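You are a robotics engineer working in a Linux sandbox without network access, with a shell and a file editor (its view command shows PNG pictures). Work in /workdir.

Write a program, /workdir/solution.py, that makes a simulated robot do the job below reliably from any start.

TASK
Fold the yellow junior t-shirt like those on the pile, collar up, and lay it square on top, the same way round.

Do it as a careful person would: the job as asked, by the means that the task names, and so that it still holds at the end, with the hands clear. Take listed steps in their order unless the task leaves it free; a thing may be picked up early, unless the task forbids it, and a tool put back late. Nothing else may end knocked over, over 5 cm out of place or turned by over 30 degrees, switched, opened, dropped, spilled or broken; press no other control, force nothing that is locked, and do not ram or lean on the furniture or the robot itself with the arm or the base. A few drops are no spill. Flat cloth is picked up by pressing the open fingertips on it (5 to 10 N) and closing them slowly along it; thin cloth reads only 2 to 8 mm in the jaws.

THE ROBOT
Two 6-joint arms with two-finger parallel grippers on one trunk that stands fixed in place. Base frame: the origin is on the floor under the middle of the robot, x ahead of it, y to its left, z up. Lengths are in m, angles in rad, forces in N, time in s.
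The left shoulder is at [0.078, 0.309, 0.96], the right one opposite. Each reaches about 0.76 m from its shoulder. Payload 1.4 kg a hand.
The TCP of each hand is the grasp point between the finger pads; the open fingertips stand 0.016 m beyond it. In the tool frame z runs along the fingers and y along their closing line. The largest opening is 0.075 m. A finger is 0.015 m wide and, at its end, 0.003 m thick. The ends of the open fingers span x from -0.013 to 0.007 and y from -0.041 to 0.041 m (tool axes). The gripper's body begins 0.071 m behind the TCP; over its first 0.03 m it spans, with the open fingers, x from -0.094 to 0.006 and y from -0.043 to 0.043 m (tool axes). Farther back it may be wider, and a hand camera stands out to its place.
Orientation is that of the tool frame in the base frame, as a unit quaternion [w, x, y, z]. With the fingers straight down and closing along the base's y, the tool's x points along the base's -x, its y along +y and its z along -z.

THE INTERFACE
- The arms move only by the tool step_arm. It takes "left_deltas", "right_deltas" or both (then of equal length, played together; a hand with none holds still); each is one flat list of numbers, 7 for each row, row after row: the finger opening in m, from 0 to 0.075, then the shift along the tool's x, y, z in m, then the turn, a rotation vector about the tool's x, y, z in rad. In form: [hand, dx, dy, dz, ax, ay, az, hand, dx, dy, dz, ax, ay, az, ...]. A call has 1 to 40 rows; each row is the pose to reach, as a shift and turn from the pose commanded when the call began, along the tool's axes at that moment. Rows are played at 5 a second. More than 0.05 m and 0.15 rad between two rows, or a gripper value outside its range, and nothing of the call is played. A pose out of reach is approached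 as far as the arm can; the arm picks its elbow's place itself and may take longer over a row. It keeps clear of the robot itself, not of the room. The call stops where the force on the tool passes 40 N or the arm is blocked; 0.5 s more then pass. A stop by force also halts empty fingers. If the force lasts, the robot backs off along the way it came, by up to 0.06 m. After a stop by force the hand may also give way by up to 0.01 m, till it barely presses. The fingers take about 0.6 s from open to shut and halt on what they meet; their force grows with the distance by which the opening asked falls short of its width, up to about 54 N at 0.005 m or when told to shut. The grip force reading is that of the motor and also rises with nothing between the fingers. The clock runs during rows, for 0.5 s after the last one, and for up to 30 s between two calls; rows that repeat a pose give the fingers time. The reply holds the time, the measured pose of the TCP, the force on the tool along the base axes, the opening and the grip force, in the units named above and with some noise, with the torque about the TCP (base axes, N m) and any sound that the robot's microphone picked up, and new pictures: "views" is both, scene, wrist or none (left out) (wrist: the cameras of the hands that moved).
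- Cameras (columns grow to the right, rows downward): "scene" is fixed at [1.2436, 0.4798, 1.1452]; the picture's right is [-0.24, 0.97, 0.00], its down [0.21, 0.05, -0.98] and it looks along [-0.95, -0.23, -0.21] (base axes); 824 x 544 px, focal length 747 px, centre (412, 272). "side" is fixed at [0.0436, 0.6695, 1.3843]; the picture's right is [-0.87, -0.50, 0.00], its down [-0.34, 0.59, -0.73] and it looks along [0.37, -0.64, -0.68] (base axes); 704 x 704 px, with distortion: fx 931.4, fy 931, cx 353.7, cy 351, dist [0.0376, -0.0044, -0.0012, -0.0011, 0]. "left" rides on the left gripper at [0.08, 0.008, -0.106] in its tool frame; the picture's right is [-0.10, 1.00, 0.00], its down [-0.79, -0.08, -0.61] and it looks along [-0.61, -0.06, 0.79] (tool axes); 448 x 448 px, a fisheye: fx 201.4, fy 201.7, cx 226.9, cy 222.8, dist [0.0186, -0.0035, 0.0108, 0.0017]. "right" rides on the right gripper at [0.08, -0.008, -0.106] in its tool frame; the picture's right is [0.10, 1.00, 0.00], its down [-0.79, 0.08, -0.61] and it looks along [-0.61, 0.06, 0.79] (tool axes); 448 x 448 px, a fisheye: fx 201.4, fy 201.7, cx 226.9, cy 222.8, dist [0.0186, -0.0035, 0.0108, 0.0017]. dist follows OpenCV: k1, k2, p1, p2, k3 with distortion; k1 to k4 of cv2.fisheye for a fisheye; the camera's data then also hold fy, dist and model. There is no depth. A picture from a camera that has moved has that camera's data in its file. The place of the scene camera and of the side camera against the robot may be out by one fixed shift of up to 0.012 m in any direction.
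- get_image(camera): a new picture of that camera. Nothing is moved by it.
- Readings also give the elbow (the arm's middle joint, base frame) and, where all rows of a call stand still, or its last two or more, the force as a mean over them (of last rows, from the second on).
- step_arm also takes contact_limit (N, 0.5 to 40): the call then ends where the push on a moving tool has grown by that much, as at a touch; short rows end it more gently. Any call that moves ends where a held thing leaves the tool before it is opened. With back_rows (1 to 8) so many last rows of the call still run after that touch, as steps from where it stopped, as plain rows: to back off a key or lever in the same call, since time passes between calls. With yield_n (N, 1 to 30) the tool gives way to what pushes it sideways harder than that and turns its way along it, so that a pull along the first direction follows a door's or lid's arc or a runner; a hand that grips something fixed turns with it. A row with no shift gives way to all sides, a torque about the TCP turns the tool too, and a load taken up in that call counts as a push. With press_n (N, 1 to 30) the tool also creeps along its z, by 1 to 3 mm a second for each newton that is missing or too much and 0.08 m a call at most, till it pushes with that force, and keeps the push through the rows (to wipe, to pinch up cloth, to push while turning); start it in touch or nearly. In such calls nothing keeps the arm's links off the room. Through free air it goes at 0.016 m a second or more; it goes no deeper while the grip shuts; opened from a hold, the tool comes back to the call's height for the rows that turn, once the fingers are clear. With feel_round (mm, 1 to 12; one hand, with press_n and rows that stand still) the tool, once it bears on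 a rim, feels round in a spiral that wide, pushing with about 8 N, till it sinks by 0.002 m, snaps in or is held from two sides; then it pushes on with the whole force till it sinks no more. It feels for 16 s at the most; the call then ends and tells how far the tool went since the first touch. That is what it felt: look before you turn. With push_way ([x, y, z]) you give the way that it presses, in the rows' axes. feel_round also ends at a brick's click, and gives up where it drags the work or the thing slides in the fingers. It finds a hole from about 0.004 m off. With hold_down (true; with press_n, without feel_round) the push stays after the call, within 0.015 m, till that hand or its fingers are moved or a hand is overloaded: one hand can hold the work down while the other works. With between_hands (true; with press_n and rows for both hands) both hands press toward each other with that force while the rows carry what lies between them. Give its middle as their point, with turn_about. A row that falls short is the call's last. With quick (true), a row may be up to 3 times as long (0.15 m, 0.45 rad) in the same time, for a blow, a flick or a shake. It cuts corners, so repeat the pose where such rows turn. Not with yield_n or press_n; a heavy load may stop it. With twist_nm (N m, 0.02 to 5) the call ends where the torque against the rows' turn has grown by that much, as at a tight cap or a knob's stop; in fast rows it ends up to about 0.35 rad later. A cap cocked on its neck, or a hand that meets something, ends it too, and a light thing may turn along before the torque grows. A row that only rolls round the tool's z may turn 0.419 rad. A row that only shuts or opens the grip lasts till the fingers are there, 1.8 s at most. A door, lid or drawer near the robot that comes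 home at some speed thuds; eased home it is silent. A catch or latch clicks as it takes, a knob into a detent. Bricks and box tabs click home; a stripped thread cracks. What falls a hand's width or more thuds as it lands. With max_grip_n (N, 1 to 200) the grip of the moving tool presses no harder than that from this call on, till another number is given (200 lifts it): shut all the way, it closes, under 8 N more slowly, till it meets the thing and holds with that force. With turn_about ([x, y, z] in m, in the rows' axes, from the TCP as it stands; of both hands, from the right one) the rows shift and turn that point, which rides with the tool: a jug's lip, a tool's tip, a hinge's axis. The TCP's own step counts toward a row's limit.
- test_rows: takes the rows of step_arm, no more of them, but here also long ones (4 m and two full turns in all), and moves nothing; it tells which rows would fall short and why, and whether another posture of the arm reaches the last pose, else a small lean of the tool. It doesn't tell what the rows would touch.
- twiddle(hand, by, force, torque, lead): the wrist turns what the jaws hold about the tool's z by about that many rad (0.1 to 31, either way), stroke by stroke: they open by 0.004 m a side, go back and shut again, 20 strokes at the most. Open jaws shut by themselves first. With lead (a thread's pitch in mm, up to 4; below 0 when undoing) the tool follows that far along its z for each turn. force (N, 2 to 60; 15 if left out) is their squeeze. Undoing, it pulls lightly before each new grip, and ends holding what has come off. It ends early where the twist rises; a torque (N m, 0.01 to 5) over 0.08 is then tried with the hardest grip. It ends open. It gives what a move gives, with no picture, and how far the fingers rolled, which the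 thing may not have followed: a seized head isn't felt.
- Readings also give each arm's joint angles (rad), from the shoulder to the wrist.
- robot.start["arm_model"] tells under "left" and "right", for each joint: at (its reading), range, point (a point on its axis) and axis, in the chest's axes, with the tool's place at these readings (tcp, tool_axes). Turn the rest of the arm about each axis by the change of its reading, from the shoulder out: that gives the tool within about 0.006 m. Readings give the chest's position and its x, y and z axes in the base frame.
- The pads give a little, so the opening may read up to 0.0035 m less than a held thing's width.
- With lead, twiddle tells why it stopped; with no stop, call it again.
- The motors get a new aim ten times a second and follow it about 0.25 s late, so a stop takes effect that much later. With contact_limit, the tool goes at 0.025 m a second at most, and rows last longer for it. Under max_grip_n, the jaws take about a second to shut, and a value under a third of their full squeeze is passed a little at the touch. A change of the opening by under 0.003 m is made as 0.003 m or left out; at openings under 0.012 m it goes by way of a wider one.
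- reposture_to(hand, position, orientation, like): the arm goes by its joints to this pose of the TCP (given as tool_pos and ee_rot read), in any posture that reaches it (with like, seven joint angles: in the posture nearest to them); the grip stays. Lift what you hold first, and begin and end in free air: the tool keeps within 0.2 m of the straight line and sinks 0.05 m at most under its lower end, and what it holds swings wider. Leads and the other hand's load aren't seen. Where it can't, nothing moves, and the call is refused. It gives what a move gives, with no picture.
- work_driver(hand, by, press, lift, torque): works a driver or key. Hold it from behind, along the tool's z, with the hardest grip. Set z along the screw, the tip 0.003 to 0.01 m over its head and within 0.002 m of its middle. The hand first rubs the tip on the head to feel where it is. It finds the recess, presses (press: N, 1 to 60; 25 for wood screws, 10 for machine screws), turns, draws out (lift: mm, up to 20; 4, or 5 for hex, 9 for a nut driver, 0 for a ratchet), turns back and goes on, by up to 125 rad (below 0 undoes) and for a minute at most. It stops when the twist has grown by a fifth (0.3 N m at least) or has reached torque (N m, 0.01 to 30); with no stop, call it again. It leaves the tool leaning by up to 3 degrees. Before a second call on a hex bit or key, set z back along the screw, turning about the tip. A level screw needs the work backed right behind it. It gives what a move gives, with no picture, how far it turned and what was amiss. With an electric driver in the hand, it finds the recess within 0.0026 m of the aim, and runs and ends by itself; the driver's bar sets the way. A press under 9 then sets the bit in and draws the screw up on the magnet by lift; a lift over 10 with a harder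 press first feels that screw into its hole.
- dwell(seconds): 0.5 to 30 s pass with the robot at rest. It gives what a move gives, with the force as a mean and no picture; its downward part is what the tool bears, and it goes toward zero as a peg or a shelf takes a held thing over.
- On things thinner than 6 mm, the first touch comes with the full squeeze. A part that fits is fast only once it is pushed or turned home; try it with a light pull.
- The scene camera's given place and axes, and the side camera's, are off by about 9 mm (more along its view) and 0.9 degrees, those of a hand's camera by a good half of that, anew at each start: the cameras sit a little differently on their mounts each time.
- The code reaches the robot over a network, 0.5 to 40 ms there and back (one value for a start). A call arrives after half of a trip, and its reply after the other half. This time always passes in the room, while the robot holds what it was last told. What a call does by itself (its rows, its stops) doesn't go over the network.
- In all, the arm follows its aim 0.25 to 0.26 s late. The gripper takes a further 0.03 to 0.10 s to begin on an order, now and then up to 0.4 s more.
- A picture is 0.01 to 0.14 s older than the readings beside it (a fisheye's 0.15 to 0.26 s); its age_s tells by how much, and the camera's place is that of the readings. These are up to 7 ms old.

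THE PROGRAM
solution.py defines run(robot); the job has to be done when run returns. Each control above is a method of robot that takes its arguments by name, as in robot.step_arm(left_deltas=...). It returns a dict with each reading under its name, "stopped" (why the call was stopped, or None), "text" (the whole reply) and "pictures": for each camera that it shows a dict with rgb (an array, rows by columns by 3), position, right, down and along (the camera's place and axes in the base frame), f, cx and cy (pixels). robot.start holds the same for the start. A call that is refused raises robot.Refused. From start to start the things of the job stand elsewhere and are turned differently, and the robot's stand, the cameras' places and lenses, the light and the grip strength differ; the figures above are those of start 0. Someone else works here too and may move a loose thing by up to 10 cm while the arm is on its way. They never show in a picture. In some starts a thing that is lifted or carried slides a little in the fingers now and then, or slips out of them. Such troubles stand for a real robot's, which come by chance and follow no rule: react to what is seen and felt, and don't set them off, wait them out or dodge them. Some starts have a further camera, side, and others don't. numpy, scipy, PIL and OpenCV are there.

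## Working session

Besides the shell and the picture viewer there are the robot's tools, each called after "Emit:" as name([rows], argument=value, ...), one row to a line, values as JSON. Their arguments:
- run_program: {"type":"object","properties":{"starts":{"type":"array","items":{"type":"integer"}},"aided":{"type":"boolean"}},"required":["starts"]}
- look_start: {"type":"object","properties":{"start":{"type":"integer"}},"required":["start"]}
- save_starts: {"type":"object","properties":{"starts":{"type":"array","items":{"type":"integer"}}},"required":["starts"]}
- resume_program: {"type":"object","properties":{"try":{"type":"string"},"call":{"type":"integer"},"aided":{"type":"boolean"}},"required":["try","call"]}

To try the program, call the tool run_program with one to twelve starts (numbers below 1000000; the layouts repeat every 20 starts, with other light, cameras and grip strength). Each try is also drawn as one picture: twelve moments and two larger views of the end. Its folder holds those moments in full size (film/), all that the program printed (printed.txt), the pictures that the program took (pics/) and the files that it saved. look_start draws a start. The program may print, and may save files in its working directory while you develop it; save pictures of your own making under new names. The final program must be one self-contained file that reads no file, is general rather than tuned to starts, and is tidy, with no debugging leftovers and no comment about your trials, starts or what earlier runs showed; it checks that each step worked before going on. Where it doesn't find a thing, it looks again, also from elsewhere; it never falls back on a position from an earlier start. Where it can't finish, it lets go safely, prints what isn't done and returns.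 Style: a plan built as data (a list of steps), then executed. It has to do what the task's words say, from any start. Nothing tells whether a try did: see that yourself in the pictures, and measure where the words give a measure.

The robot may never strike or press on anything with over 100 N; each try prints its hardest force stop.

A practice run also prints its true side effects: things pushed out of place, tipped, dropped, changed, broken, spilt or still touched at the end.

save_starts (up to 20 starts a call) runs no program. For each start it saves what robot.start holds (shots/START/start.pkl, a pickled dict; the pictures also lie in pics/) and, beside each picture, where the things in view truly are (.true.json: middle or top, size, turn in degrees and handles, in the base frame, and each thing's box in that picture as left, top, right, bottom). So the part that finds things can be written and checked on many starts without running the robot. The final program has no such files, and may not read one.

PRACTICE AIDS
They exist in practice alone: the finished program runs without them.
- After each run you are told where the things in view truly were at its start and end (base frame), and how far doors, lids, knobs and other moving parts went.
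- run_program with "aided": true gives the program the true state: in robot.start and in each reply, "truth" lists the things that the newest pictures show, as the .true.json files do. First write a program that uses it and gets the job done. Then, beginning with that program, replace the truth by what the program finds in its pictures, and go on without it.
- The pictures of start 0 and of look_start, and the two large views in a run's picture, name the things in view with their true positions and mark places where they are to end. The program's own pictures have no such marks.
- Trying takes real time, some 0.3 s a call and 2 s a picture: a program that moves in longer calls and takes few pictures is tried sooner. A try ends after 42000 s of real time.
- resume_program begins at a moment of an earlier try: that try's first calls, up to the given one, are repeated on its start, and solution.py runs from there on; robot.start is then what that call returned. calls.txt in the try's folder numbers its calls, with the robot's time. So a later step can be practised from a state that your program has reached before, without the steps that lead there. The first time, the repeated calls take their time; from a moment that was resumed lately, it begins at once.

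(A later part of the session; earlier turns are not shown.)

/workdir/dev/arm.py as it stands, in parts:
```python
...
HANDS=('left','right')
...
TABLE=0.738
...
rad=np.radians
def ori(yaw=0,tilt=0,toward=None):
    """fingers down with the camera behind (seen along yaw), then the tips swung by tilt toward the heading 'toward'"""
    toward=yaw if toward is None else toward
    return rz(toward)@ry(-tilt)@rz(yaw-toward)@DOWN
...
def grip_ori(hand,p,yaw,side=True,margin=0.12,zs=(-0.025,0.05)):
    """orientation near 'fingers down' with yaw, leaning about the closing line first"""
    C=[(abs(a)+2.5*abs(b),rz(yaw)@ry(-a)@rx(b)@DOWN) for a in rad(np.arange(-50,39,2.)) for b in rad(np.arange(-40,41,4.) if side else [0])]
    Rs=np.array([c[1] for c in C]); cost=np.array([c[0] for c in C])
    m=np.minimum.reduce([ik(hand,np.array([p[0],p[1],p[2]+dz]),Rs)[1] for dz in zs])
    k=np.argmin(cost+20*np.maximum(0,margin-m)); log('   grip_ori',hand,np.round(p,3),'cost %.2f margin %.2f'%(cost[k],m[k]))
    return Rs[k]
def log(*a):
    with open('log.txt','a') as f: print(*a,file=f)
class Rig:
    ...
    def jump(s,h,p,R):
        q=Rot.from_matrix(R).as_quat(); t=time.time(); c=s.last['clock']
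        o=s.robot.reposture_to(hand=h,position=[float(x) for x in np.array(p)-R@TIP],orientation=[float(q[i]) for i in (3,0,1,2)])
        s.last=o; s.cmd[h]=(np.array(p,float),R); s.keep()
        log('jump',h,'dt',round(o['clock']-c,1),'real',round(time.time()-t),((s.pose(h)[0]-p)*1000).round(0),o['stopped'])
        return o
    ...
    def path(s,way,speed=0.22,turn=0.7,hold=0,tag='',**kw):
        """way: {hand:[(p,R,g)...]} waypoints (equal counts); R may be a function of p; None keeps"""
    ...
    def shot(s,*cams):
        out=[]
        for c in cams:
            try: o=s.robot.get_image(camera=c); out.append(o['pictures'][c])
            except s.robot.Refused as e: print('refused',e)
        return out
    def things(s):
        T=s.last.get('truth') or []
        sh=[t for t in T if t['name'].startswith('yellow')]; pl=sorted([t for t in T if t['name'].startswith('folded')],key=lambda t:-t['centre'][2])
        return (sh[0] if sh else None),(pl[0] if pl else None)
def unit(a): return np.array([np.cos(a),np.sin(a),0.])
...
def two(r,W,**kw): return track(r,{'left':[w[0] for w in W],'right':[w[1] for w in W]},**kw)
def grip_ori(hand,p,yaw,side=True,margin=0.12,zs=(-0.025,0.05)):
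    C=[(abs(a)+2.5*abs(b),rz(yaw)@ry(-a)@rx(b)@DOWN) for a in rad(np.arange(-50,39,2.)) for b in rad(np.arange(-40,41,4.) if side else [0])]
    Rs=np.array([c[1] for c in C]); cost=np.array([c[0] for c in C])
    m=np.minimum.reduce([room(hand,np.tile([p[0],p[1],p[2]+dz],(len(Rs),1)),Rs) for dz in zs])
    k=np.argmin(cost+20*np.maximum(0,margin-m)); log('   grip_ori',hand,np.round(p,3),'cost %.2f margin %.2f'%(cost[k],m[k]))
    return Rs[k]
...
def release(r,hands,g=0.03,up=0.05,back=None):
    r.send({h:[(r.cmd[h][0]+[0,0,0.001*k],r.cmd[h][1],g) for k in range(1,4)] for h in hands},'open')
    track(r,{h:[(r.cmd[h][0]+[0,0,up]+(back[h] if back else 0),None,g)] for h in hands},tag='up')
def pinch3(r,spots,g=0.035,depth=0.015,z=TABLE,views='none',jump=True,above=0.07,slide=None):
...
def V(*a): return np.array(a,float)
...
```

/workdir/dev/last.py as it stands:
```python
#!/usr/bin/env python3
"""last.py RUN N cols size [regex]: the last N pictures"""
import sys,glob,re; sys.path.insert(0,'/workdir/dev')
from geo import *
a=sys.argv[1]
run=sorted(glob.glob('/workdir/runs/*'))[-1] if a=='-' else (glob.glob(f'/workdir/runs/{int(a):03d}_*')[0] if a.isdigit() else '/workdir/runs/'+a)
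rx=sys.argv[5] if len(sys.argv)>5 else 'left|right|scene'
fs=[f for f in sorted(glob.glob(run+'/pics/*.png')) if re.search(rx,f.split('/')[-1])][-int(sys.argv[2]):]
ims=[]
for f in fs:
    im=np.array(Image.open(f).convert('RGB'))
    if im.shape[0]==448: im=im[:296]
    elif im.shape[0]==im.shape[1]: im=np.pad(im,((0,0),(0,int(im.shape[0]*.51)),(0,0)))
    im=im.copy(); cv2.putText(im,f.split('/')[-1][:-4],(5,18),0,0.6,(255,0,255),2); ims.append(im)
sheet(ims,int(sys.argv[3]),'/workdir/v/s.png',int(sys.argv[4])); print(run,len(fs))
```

Emit:
resume_program(try="022_start16", call=56, aided=true)

```text
start 16: the program ran to its end; ended at 137 s after 7 calls; force stops 0; side effects: none; picture: runs/028_start16/film.png
truly, at the start (base frame, m): yellow junior t-shirt middle [0.409, -0.032, 0.77], its own corners (two of the hem, then the upper outer ends) [[0.375, -0.045, 0.742], [0.421, -0.053, 0.742], [0.47, -0.1, 0.741], [0.378, 0.058, 0.741]], the middle of its top edge [0.466, 0.0, 0.741], 21% lying open; folded yellow t-shirt middle [0.485, -0.338, 0.792], turned -94.0 degrees; folded yellow t-shirt middle [0.484, -0.34, 0.771], turned -92.0 degrees; folded yellow t-shirt middle [0.49, -0.347, 0.75], turned -95.0 degrees
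truly, at the end (base frame, m): yellow junior t-shirt middle [0.477, 0.066, 0.747], its own corners (two of the hem, then the upper outer ends) [[0.288, -0.034, 0.75], [0.361, -0.137, 0.742], [0.567, 0.08, 0.753], [0.518, 0.164, 0.743]], the middle of its top edge [0.612, 0.198, 0.742], 66% lying open; folded yellow t-shirt middle [0.485, -0.338, 0.792], turned -94.0 degrees; folded yellow t-shirt middle [0.484, -0.34, 0.771], turned -92.0 degrees; folded yellow t-shirt middle [0.49, -0.347, 0.75], turned -95.0 degrees
```

```bash
cd /workdir; cat runs/028_start16/log.txt | cut -c1-400; rm -f v/s.png; python3 dev/last.py - 4 2 700
```

```text
restored 0.0004741657386773975 /workdir/runs/022_start16/state.pkl
jump left dt 0.9 real 0 [-1. -1. -0.] None
jump right dt 0.9 real 0 [-2.  1. -3.] None
[1] hover t=130.5 real=0 rows=2 stop=None
     left [0.442 0.208 0.774] err [ 2. -2.  6.] rot 0.9 F [-0.8, -1.2, 0.8] open 0.0604 0.0
     right [ 0.434 -0.066  0.778] err [ 4.  4. 10.] rot 1.1 F [1.6, 1.1, 3.1] open 0.0596 0.0
      T own [[0.36, -0.108, 0.749], [0.506, -0.132, 0.742], [0.485, 0.172, 0.748], [0.406, 0.209, 0.75]] neck [0.435, 0.291, 0.742] open 0.67 top 0.767
[2] press t=131.8 real=6 rows=4 stop=None
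     left [0.444 0.209 0.742] err [ 4. -1. 12.] rot 0.9 F [-1.8, -0.2, 7.8] open 0.0604 0.1
     right [ 0.433 -0.066  0.744] err [ 3.  4. 18.] rot 1.0 F [-1.0, -0.1, 6.1] open 0.0596 0.0
      T own [[0.36, -0.108, 0.749], [0.506, -0.132, 0.742], [0.484, 0.172, 0.748], [0.407, 0.21, 0.749]] neck [0.436, 0.291, 0.742] open 0.67 top 0.766
[3]  t=134.4 real=19 rows=10 stop=None
     left [0.567 0.123 0.745] err [-1.  6. 14.] rot 0.6 F [4.8, -1.7, 6.1] open 0.0604 0.0
     right [ 0.354 -0.029  0.745] err [22.  7. 19.] rot 4.2 F [3.1, -2.4, 9.7] open 0.0596 0.1
      T own [[0.295, -0.035, 0.75], [0.363, -0.134, 0.742], [0.568, 0.079, 0.753], [0.518, 0.164, 0.743]] neck [0.612, 0.198, 0.742] open 0.65 top 0.767
[4]  t=135.3 real=6 rows=2 stop=None
     left [0.563 0.12  0.783] err [ -5.   4. -17.] rot 1.8 F [-0.7, 0.8, -2.2] open 0.0604 0.1
     right [ 0.33 -0.04  0.79] err [-3. -4. -7.] rot 1.1 F [-1.6, -0.4, -2.0] open 0.0596 0.0
      T own [[0.288, -0.034, 0.75], [0.361, -0.137, 0.742], [0.567, 0.08, 0.753], [0.518, 0.164, 0.743]] neck [0.612, 0.198, 0.742] open 0.66 top 0.766
[5]  t=137.1 real=3 rows=6 stop=None
     left [0.455 0.2   0.946] err [ 5.  0. -4.] rot 0.7 F [5.9, -1.7, 2.3] open 0.0404 0.0
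     right [ 0.399 -0.098  0.95 ] err [-1.  2. -0.] rot 0.4 F [-6.4, -2.7, -3.2] open 0.0402 0.1
{'name': 'yellow junior t-shirt', 'centre': [0.477, 0.066, 0.747], 'corners': [[0.497, 0.265, 0.747], [0.249, -0.032, 0.755], [0.377, -0.167, 0.747], [0.678, 0.094, 0.748]], 'top_z': 0.766, 'own_corners': [[0.288, -0.034, 0.75], [0.361, -0.137, 0.742], [0.567, 0.08, 0.753], [0.518, 0.164, 0.743]], 'lies_open': 0.66, 'neck': [0.612, 0.198, 0.742]}
/workdir/runs/028_start16 4
```

View /workdir/v/s.png

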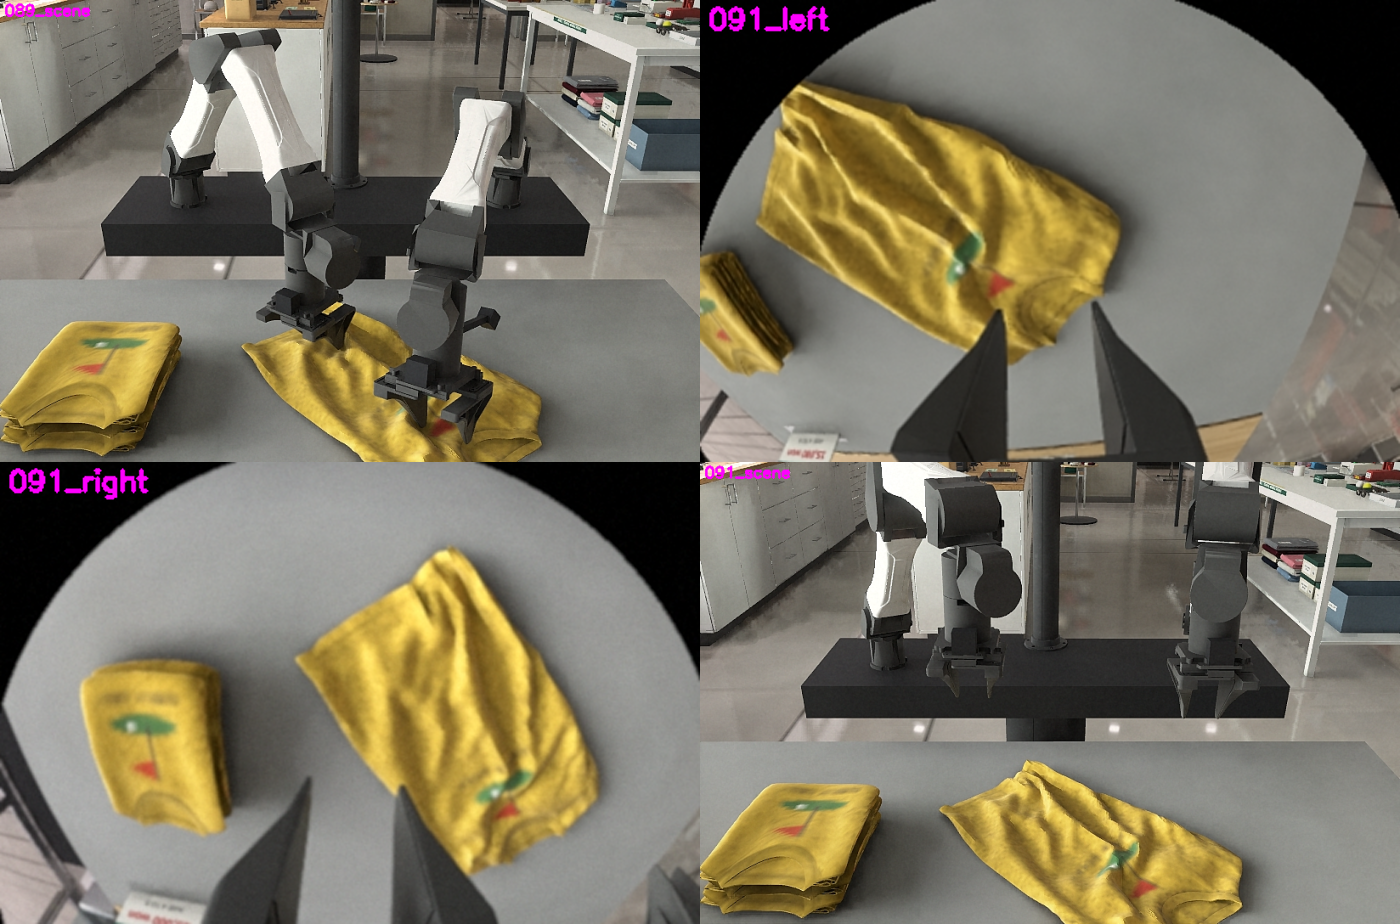

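```bash
cd /workdir; tail -3 runs/028_start16/calls.txt; cat > solution.py <<'E'
import sys; sys.path.insert(0,'/workdir/dev')
from arm import *
def run(robot):
    r=Rig(robot)
    w=0.095
    def both(x,y,z,ang,g=0,t=22,w=w):
        a=rad(ang); d=unit(a+np.pi/2)*w; c=V(x,y,z)
        return (c+d,ori(a-np.pi/2,rad(t)),g),(c-d,ori(a+np.pi/2,rad(t)),g)
    l,rr=both(.455,.045,TABLE,42,t=12)
    r.jump('left',V(.36,.25,.9),ori(rad(-40)))
    l=(l[0],ori(rad(-48),rad(25)),0); rr=(rr[0],grip_ori('right',rr[0],rad(132)),0)
    o=pinch3(r,{'right':rr[:2],'left':l[:2]},g=0.04,views='wrist',depth=0.012)
    if o<0.001: return
    two(r,[both(.45,.045,.8,40),both(.44,.03,.9,30),both(.42,.0,1.0,0)],views='scene',hold=2,speed=0.15)
    r.shot('side')
    two(r,[both(.54,.0,1.0,0),both(.52,0,.955,0),both(.34,0,.79,0),both(.30,0,.765,0)],views='scene',speed=0.15)
    release(r,HANDS)
    two(r,[((V(.42,.16,.95),ori(0),0.04),(V(.42,-.12,.95),ori(0),0.04))],views='both')
    log(r.things()[0])
E
```

```text
61 134.4 s step_arm
62 135.3 s step_arm
63 137.1 s step_arm
```

Emit:
resume_program(try="028_start16", call=63, aided=true)

```text
start 16: the program ran to its end; ended at 158 s after 12 calls; force stops 0; side effects: none; picture: runs/029_start16/film.png
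truly, at the start (base frame, m): yellow junior t-shirt middle [0.409, -0.032, 0.77], its own corners (two of the hem, then the upper outer ends) [[0.375, -0.045, 0.742], [0.421, -0.053, 0.742], [0.47, -0.1, 0.741], [0.378, 0.058, 0.741]], the middle of its top edge [0.466, 0.0, 0.741], 21% lying open; folded yellow t-shirt middle [0.485, -0.338, 0.792], turned -94.0 degrees; folded yellow t-shirt middle [0.484, -0.34, 0.771], turned -92.0 degrees; folded yellow t-shirt middle [0.49, -0.347, 0.75], turned -95.0 degrees
truly, at the end (base frame, m): yellow junior t-shirt middle [0.397, -0.013, 0.756], its own corners (two of the hem, then the upper outer ends) [[0.429, 0.071, 0.742], [0.418, -0.107, 0.742], [0.436, -0.089, 0.748], [0.464, 0.095, 0.743]], the middle of its top edge [0.529, -0.017, 0.751], 41% lying open; folded yellow t-shirt middle [0.485, -0.338, 0.792], turned -94.0 degrees; folded yellow t-shirt middle [0.484, -0.34, 0.771], turned -92.0 degrees; folded yellow t-shirt middle [0.49, -0.347, 0.75], turned -95.0 degrees
```

```bash
cd /workdir; cat runs/029_start16/log.txt | cut -c1-400; rm -f v/s.png; python3 dev/last.py - 8 3 620 'left|right|scene|side'
```

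```text
restored 0.00048193981530107743 /workdir/runs/028_start16/state.pkl
jump left dt 1.2 real 1 [ 2.  0. -2.] None
   grip_ori right [ 0.519 -0.026  0.738] cost 0.17 margin 0.15
jump right dt 1.6 real 1 [ 1. -3.  6.] None
jump left dt 1.0 real 1 [ 5. -0.  6.] None
[1] hover t=142.0 real=1 rows=3 stop=None
     right [ 0.522 -0.025  0.772] err [3. 1. 9.] rot 1.2 F [0.4, 0.1, 0.5] open 0.0402 0.1
     left [0.395 0.116 0.769] err [4. 0. 6.] rot 0.7 F [1.5, 0.2, 1.6] open 0.0404 0.0
      T own [[0.288, -0.034, 0.75], [0.361, -0.137, 0.742], [0.567, 0.08, 0.753], [0.518, 0.164, 0.743]] neck [0.612, 0.198, 0.742] open 0.66 top 0.766
[2] press t=143.3 real=9 rows=4 stop=None
     right [ 0.522 -0.026  0.745] err [ 7.  0. 28.] rot 1.7 F [4.1, 3.4, 10.2] open 0.0404 0.6
     left [0.405 0.109 0.741] err [17. -6. 21.] rot 3.7 F [-1.5, 0.7, 10.6] open 0.0404 0.1
      T own [[0.287, -0.033, 0.75], [0.365, -0.139, 0.742], [0.567, 0.08, 0.753], [0.519, 0.164, 0.743]] neck [0.612, 0.198, 0.742] open 0.65 top 0.766
[3] close t=145.5 real=27 rows=6 stop=None
     right [ 0.524 -0.025  0.745] err [ 9.  1. 21.] rot 2.2 F [-2.7, -1.9, 6.4] open 0.0034 47.5
     left [0.404 0.107 0.74 ] err [17. -8. 13.] rot 4.1 F [-0.8, 0.7, 4.7] open 0.0018 50.0
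      T own [[0.29, -0.031, 0.749], [0.389, -0.141, 0.742], [0.563, 0.074, 0.751], [0.519, 0.163, 0.744]] neck [0.612, 0.192, 0.742] open 0.64 top 0.767
[4]  t=148.7 real=30 rows=13 stop=None
     left [0.419 0.095 1.002] err [-1.  0.  2.] rot 0.6 F [-3.72, 0.31, -1.92] open 0.0018 50.1
     right [ 0.419 -0.093  0.997] err [-1.  2. -3.] rot 1.2 F [4.63, 2.43, 2.27] open 0.0032 47.9
      T own [[0.381, 0.075, 0.805], [0.39, -0.11, 0.827], [0.401, -0.084, 0.845], [0.402, 0.104, 0.836]] neck [0.453, -0.005, 0.76] open 0.18 top 1.014
[5]  t=152.5 real=35 rows=16 stop=None
     left [0.301 0.094 0.763] err [ 1. -1. -2.] rot 0.4 F [2.9, -0.7, -0.6] open 0.0018 50.8
     right [ 0.299 -0.095  0.763] err [-1. -0. -2.] rot 0.5 F [3.4, 1.9, -1.0] open 0.0032 47.3
      T own [[0.429, 0.071, 0.742], [0.417, -0.108, 0.741], [0.435, -0.089, 0.747], [0.464, 0.095, 0.743]] neck [0.528, -0.017, 0.752] open 0.4 top 0.787
[6] open t=153.8 real=11 rows=3 stop=None
     left [0.3   0.095 0.764] err [-0. -0. -4.] rot 0.3 F [1.9, -0.4, -1.7] open 0.0298 0.0
     right [ 0.296 -0.097  0.763] err [-4. -2. -5.] rot 0.9 F [0.8, -0.2, -1.5] open 0.0304 0.0
      T own [[0.429, 0.071, 0.742], [0.418, -0.107, 0.742], [0.436, -0.089, 0.748], [0.464, 0.095, 0.743]] neck [0.529, -0.017, 0.751] open 0.41 top 0.787
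[7] up t=154.7 real=4 rows=2 stop=None
     left [0.298 0.095 0.813] err [-2.  0. -5.] rot 0.4 F [-0.2, -0.3, -1.9] open 0.0298 0.1
     right [ 0.296 -0.098  0.814] err [-4. -3. -4.] rot 1.0 F [-0.4, 0.2, -2.0] open 0.0304 0.1
[8]  t=158.0 real=3 rows=13 stop=None
     left [0.419 0.158 0.951] err [-1. -2.  1.] rot 0.7 F [-7.3, 2.5, -2.9] open 0.0398 0.0
     right [ 0.419 -0.119  0.953] err [-1.  1.  3.] rot 1.1 F [-2.9, -0.9, -1.1] open 0.0402 0.0
{'name': 'yellow junior t-shirt', 'centre': [0.397, -0.013, 0.756], 'corners': [[0.463, 0.153, 0.752], [0.299, 0.104, 0.753], [0.288, -0.125, 0.75], [0.486, -0.135, 0.77]], 'top_z': 0.787, 'own_corners': [[0.429, 0.071, 0.742], [0.418, -0.107, 0.742], [0.436, -0.089, 0.748], [0.464, 0.095, 0.743]], 'lies_open': 0.41, 'neck': [0.529, -0.017, 0.751]}
/workdir/runs/029_start16 8
```

View /workdir/v/s.png

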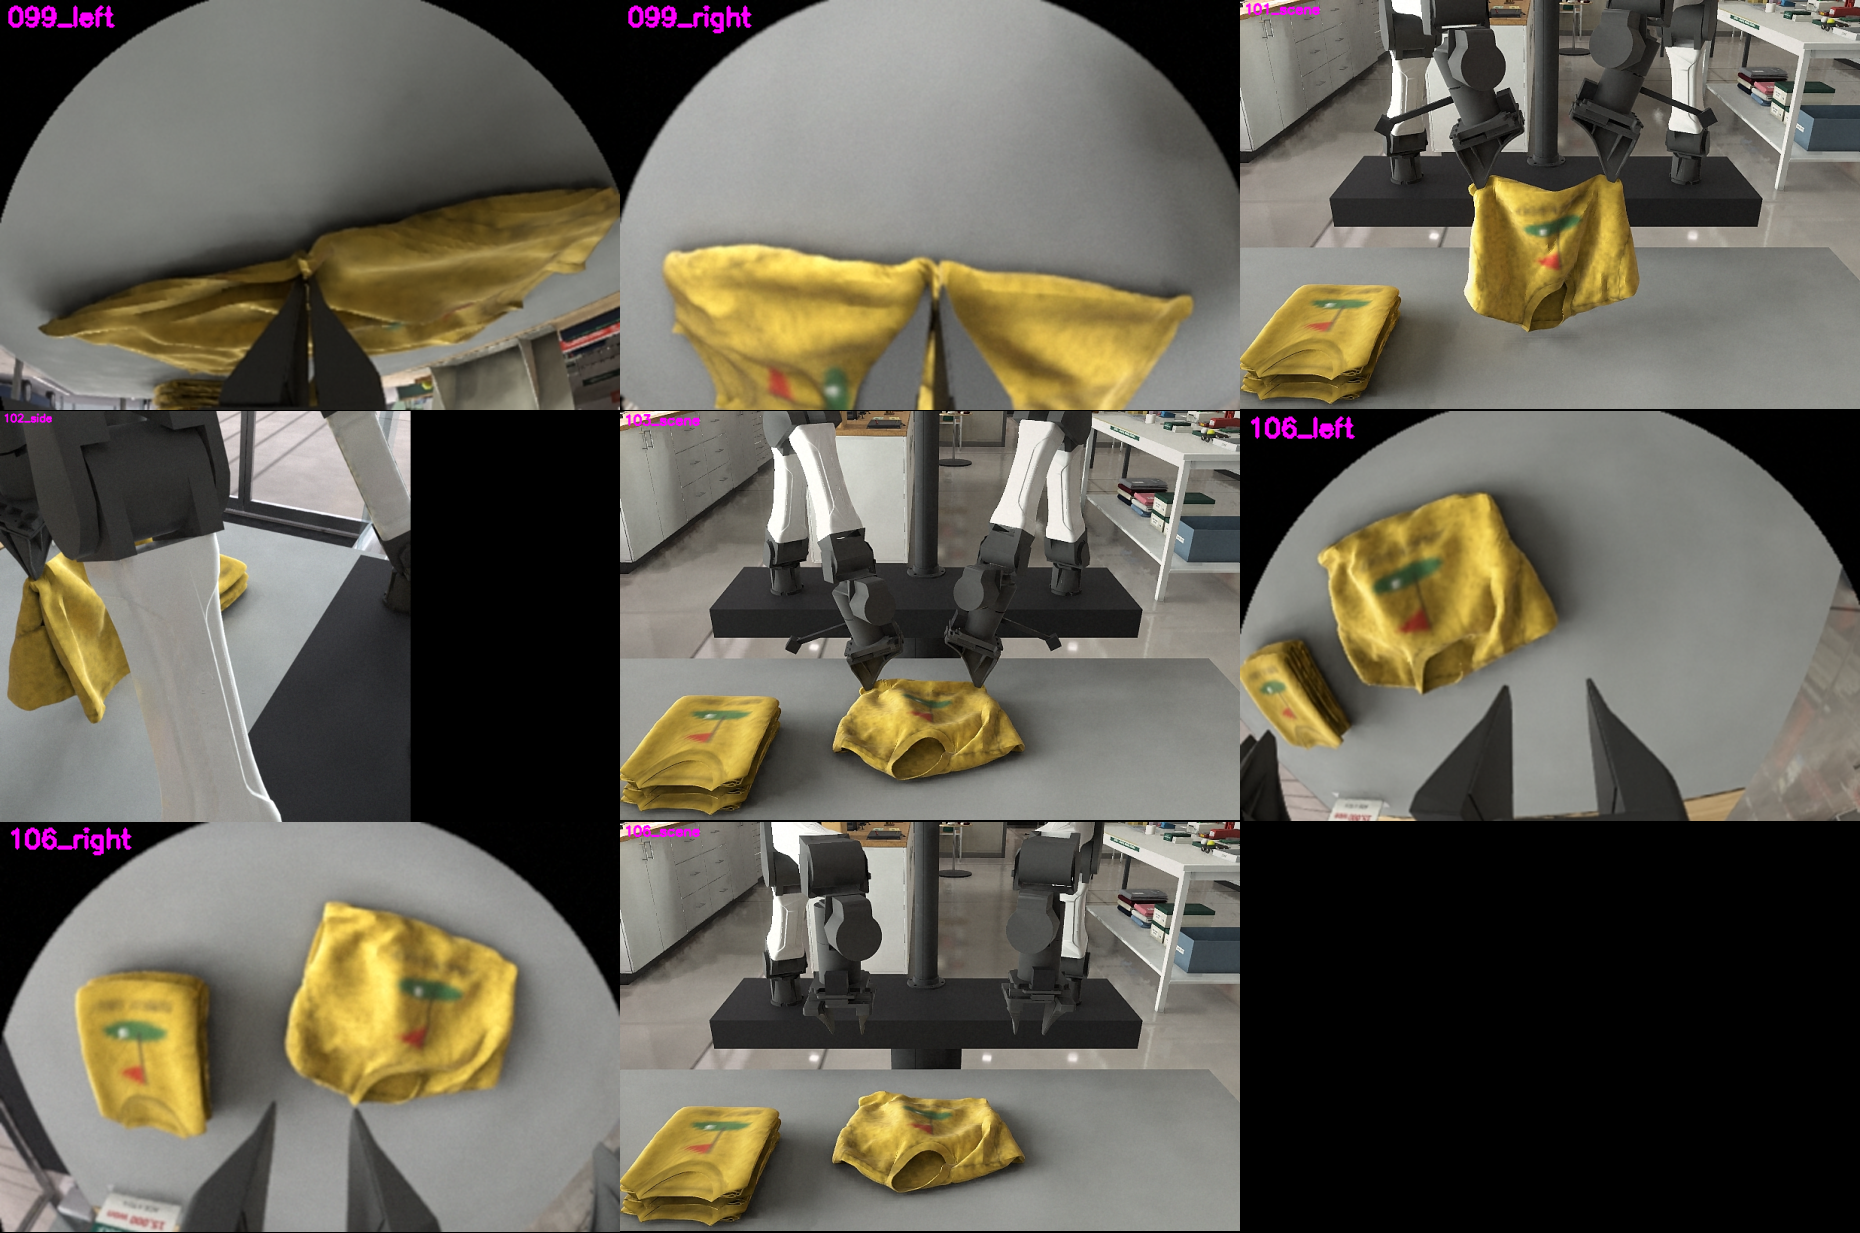

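```bash
cd /workdir; tail -2 runs/029_start16/calls.txt; cat > solution.py <<'E'
import sys; sys.path.insert(0,'/workdir/dev')
from arm import *
def piles(r): log([ (t['centre'],t['yaw'],t['tilt']) for t in r.last['truth'] if t['name'].startswith('folded')])
def run(robot):
    r=Rig(robot)
    R=ori(rad(-94))
    r.jump('right',V(.48,-.48,.9),R)
    r.path({'right':[(V(.48,-.48,.78),R,0.075)]},hold=1)
    r.path({'right':[(V(.48,-.48,.745),R,0.075)]},speed=0.06,views='both'); piles(r)
    r.path({'right':[(V(.485,-.42,.745),R,0.075)]},speed=0.05,views='both'); piles(r)
    r.path({'right':[(V(.49,-.35,.745),R,0.075)]},speed=0.05,views='both'); piles(r)
    r.path({'right':[(V(.485,-.39,.75),R,0.075),(V(.485,-.39,.9),R,0.075)]},views='both'); piles(r)
E
```

```text
74 154.7 s step_arm
75 158.0 s step_arm
```

Emit:
resume_program(try="029_start16", call=75, aided=true)

```text
start 16: the program ran to its end; ended at 167 s after 6 calls; force stops 0; side effects: junior pile was pushed out of place; picture: runs/030_start16/film.png
truly, at the start (base frame, m): yellow junior t-shirt middle [0.409, -0.032, 0.77], its own corners (two of the hem, then the upper outer ends) [[0.375, -0.045, 0.742], [0.421, -0.053, 0.742], [0.47, -0.1, 0.741], [0.378, 0.058, 0.741]], the middle of its top edge [0.466, 0.0, 0.741], 21% lying open; folded yellow t-shirt middle [0.485, -0.338, 0.792], turned -94.0 degrees; folded yellow t-shirt middle [0.484, -0.34, 0.771], turned -92.0 degrees; folded yellow t-shirt middle [0.49, -0.347, 0.75], turned -95.0 degrees
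truly, at the end (base frame, m): yellow junior t-shirt middle [0.397, -0.013, 0.756], its own corners (two of the hem, then the upper outer ends) [[0.429, 0.071, 0.742], [0.418, -0.107, 0.742], [0.436, -0.089, 0.748], [0.464, 0.095, 0.743]], the middle of its top edge [0.529, -0.017, 0.751], 41% lying open; folded yellow t-shirt middle [0.49, -0.254, 0.792], turned -93.0 degrees; folded yellow t-shirt middle [0.488, -0.256, 0.771], turned -92.0 degrees; folded yellow t-shirt middle [0.494, -0.261, 0.75], turned -93.0 degrees; junior price sign middle [0.85, -0.47, 0.805], turned -90.0 degrees
```

```bash
cd /workdir; cat runs/030_start16/log.txt | cut -c1-400; rm -f v/s.png; python3 dev/last.py - 8 3 620 'right|scene'
```

```text
restored 0.00033166247903550764 /workdir/runs/029_start16/state.pkl
jump right dt 1.4 real 1 [ 0. -3.  5.] None
[1]  t=160.7 real=1 rows=4 stop=None
     right [ 0.484 -0.483  0.789] err [ 4. -3.  9.] rot 0.8 F [0.7, -0.7, 1.0] open 0.075 0.1
      T own [[0.429, 0.071, 0.742], [0.418, -0.107, 0.742], [0.436, -0.089, 0.748], [0.464, 0.095, 0.743]] neck [0.529, -0.017, 0.751] open 0.41 top 0.787
[2]  t=161.8 real=2 rows=3 stop=None
     right [ 0.484 -0.483  0.753] err [ 4. -3.  8.] rot 0.7 F [2.4, -0.8, 1.5] open 0.075 0.2
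[([0.49, -0.347, 0.75], -95.0, 0), ([0.484, -0.34, 0.771], -92.0, 0), ([0.485, -0.338, 0.792], -94.0, 0)]
[3]  t=163.8 real=4 rows=7 stop=None
     right [ 0.486 -0.439  0.744] err [  1. -19.  -1.] rot 2.8 F [3.4, -5.3, 1.6] open 0.0748 0.0
[([0.49, -0.338, 0.75], -94.0, 0), ([0.484, -0.331, 0.771], -92.0, 0), ([0.485, -0.329, 0.792], -93.0, 0)]
[4]  t=165.9 real=6 rows=8 stop=None
     right [ 0.493 -0.366  0.745] err [  3. -16.  -0.] rot 2.8 F [3.5, -2.4, 0.6] open 0.075 0.0
[([0.494, -0.266, 0.75], -94.0, 0), ([0.488, -0.261, 0.771], -92.0, 0), ([0.489, -0.259, 0.792], -93.0, 0)]
[5]  t=167.5 real=3 rows=5 stop=None
     right [ 0.483 -0.391  0.888] err [ -2.  -1. -12.] rot 1.5 F [-1.3, 0.2, -2.0] open 0.075 0.0
[([0.49, -0.254, 0.792], -93.0, 0), ([0.488, -0.256, 0.771], -92.0, 0), ([0.494, -0.261, 0.75], -93.0, 0)]
/workdir/runs/030_start16 8
```

View /workdir/v/s.png

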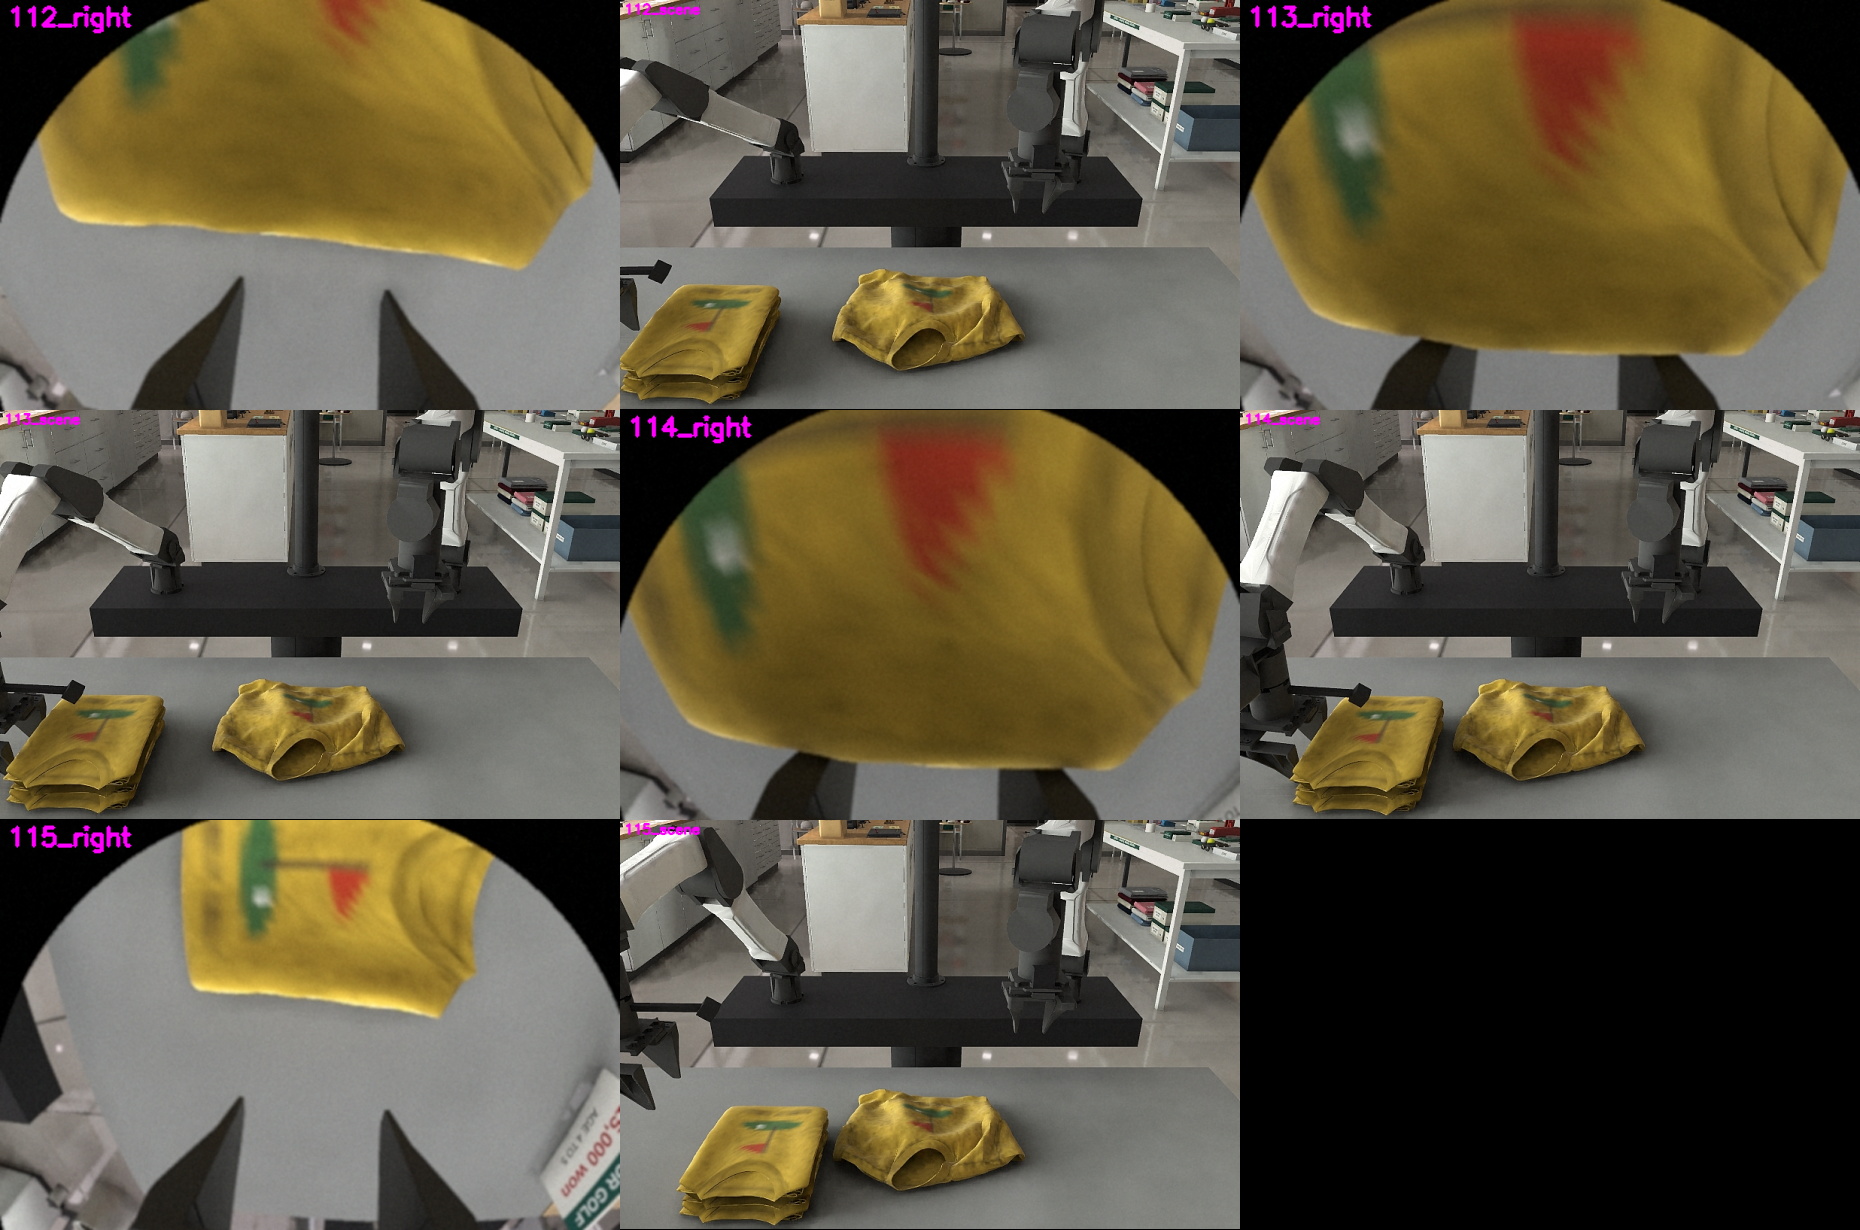

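```bash
cd /workdir; cat runs/019_start16/solution.py runs/020_start16/solution.py; tail -12 runs/019_start16/log.txt | cut -c1-250; rm -f v/s.png; python3 dev/last.py 19 4 2 700 'scene|side'
```

```text
import sys; sys.path.insert(0,'/workdir/dev')
from arm import *
def run(robot):
    r=Rig(robot)
    track(r,{'right':[(V(.29,-.19,.88),ori(rad(25)),0)]},views='scene')
    sh,_=r.things(); n=V(*sh['neck']); s0=V(*sh['own_corners'][2]); s1=V(*sh['own_corners'][3])
    lat=(s0-s1)*[1,1,0]; lat/=np.linalg.norm(lat); ax=V(-lat[1],lat[0],0)
    L=n+0.098*lat-0.04*ax; log(L,ax)
    o=pinch3(r,{'left':(L,gori('left',L,rad(-10)))},g=0.035,views='wrist')
    if o<0.001: return
    w=0.175
    def both(x,z,ang=90,y0=0.06,w=w,g=0):
        d=unit(rad(ang))*w; c=np.array([x,y0,z])
        return (c+d,ori(rad(ang-25)),g),(c-d,ori(rad(ang)),g)
    two(r,[both(.43,.88,ang=32,y0=-.08),both(.44,.95,ang=55,y0=-.02),both(.44,1.0,ang=80,y0=.03),both(.42,1.12)],views='both',hold=3)
import sys; sys.path.insert(0,'/workdir/dev')
from arm import *
def run(robot):
    r=Rig(robot)
    def both(x,z,ang=90,y0=0.06,w=0.19,g=0):
        d=unit(rad(ang))*w; c=np.array([x,y0,z])
        return (c+d,ori(rad(ang-25)),g),(c-d,ori(rad(ang)),g)
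    for w in (0.183,0.19,0.197):
        two(r,[both(.42,1.12,w=w)],views='scene',hold=2)
        log('   dist',w*2,np.linalg.norm(r.pose('left')[0]-r.pose('right')[0]))
    two(r,[both(.3,1.09),both(.3,1.06),both(.52,.80),both(.56,.765)],views='scene')
    release(r,HANDS)
    two(r,[((V(.5,.2,.95),ori(0),0.03),(V(.5,-.06,.95),ori(0),0.03))],views='both')
     left [ 0.579 -0.053  0.773] err [-1. -3. 10.] rot 1.1 F [0.2, 0.5, 1.3] open 0.0348 0.0
      T own [[0.159, -0.023, 0.749], [0.279, -0.205, 0.837], [0.528, -0.142, 0.748], [0.423, 0.138, 0.741]] neck [0.583, 0.056, 0.742] open 0.77 top 0.889
[3] press t=92.5 real=9 rows=5 stop=None
     left [ 0.588 -0.058  0.741] err [  8. -12.  28.] rot 3.4 F [-5.7, 3.4, 4.5] open 0.0348 0.0
      T own [[0.159, -0.023, 0.749], [0.279, -0.205, 0.837], [0.533, -0.147, 0.747], [0.423, 0.138, 0.741]] neck [0.583, 0.053, 0.742] open 0.78 top 0.889
[4] close t=94.3 real=20 rows=6 stop=None
     left [ 0.589 -0.058  0.741] err [  8. -12.  22.] rot 3.4 F [-5.2, 2.6, 3.5] open 0.0028 47.7
      T own [[0.159, -0.023, 0.749], [0.278, -0.205, 0.837], [0.535, -0.147, 0.747], [0.423, 0.136, 0.741]] neck [0.584, 0.04, 0.742] open 0.76 top 0.889
[5]  t=98.6 real=48 rows=19 stop=None
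     left [0.421 0.235 1.117] err [ 1.  0. -3.] rot 1.1 F [-0.59, -0.99, -2.08] open 0.0026 46.6
     right [ 0.418 -0.112  1.111] err [-2.  3. -9.] rot 1.9 F [1.61, 0.96, 0.29] open 0.0018 49.7
      T own [[0.447, -0.084, 0.847], [0.429, -0.127, 1.065], [0.439, 0.177, 1.011], [0.385, 0.213, 0.795]] neck [0.426, 0.275, 1.038] open 0.19 top 1.135
/workdir/runs/019_start16 3
```

View /workdir/v/s.png

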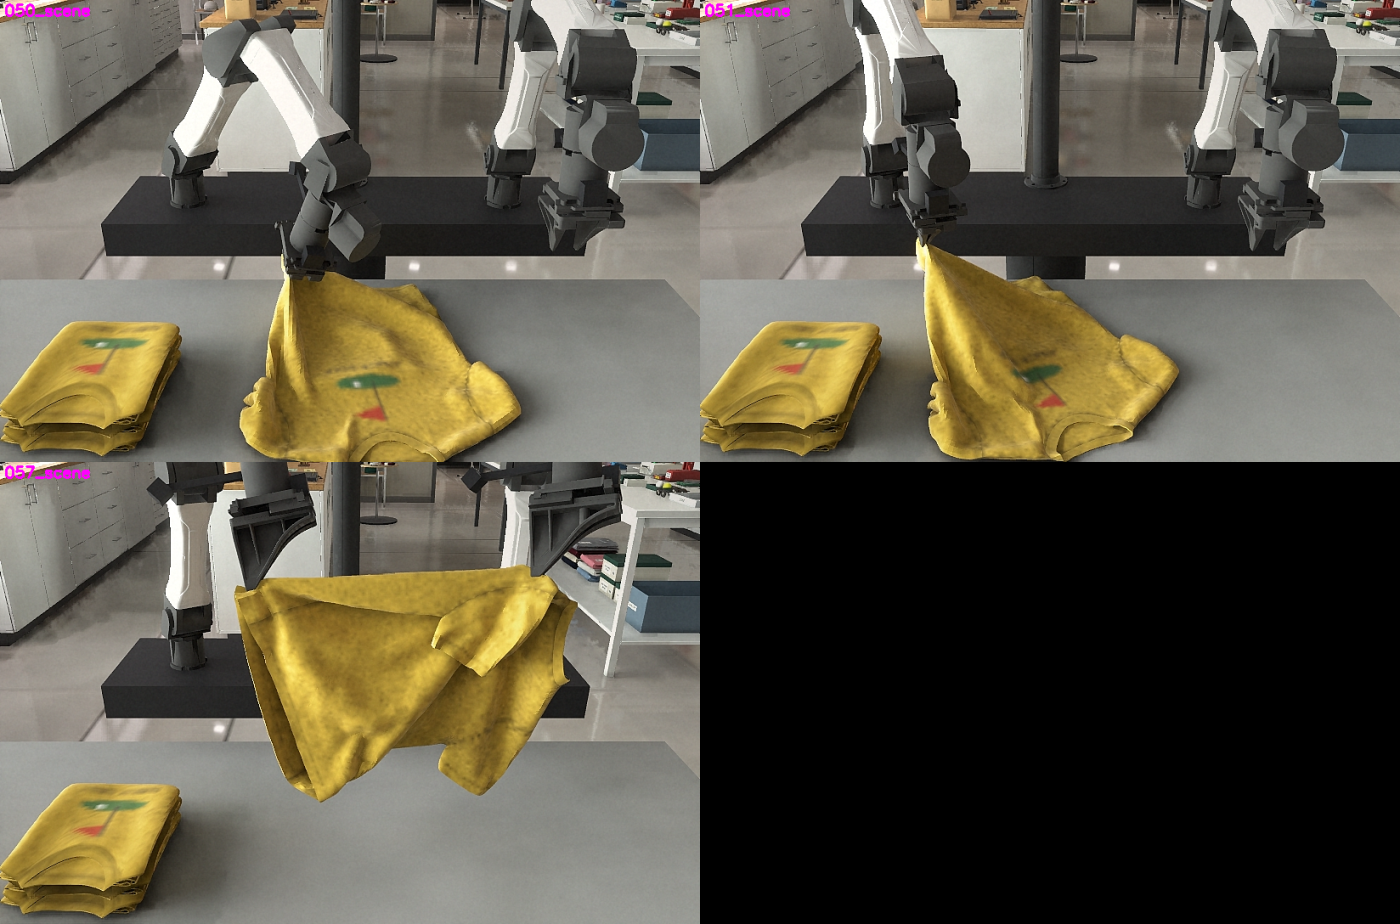

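```bash
cd /workdir
cat runs/005_start16/solution.py; cat runs/005_start16/calls.txt | tail -8; tail -8 runs/005_start16/log.txt | cut -c1-250; rm -f v/s.png; python3 dev/last.py 5 6 3 620 'scene|left|right'
```

```text
import sys; sys.path.insert(0,'/workdir/dev')
from arm import *
def run(robot):
    r=Rig(robot)
    def both(x,z,t,y0=0.06,w=0.21,g=0): return ([x,y0+w,z],ori(0,rad(t)),g),([x,y0-w,z],ori(0,rad(t)),g)
    W=[both(.62,1.10,62),both(.62,1.04,55),both(.48,.91,25),both(.33,.79,5),both(.28,.775,0)]
    r.path({'left':[w[0] for w in W],'right':[w[1] for w in W]},views='both')
    r.go2(*both(.28,.775,0,g=0.04))
    r.go2(*both(.3,.95,0,g=0.04,w=.25),views='both')
    r.go('left',[.42,.1,.96],ori(0,rad(8)),0.0,views='wrist')
    r.shot('side')
10 40.0 s step_arm
11 42.1 s step_arm
12 42.2 s get_image
13 46.5 s step_arm
14 47.9 s step_arm
15 49.4 s step_arm
16 51.2 s step_arm
17 51.2 s get_image
     ! right hand out of reach, approached as far as the arm can: row 1 (row 1: the arm can't take that pose from this posture; short by 0.0 m and 0.052 rad)
      T own [[0.58, 0.154, 0.742], [0.536, -0.129, 0.748], [0.319, -0.159, 0.748], [0.316, 0.271, 0.748]] neck [0.395, 0.044, 0.746] open 0.62 top 0.778
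[3]  t=49.4 real=8 rows=5 stop=None
     left [0.306 0.312 0.949] err [ 7.  2. -1.] rot 2.7 F [0.4, 0.8, -2.4] open 0.04 0.1
     right [ 0.289 -0.202  0.95 ] err [-11. -12.  -0.] rot 1.6 F [-1.9, -0.8, -1.7] open 0.04 0.0
      T own [[0.58, 0.154, 0.742], [0.536, -0.129, 0.748], [0.319, -0.16, 0.748], [0.316, 0.27, 0.748]] neck [0.395, 0.044, 0.746] open 0.62 top 0.781
[4]  t=51.2 real=2 rows=6 stop=None
     left [0.435 0.117 0.971] err [15. 17. 11.] rot 2.9 F [-6.2, 4.0, -3.3] open 0.0 37.8
/workdir/runs/005_start16 6
```

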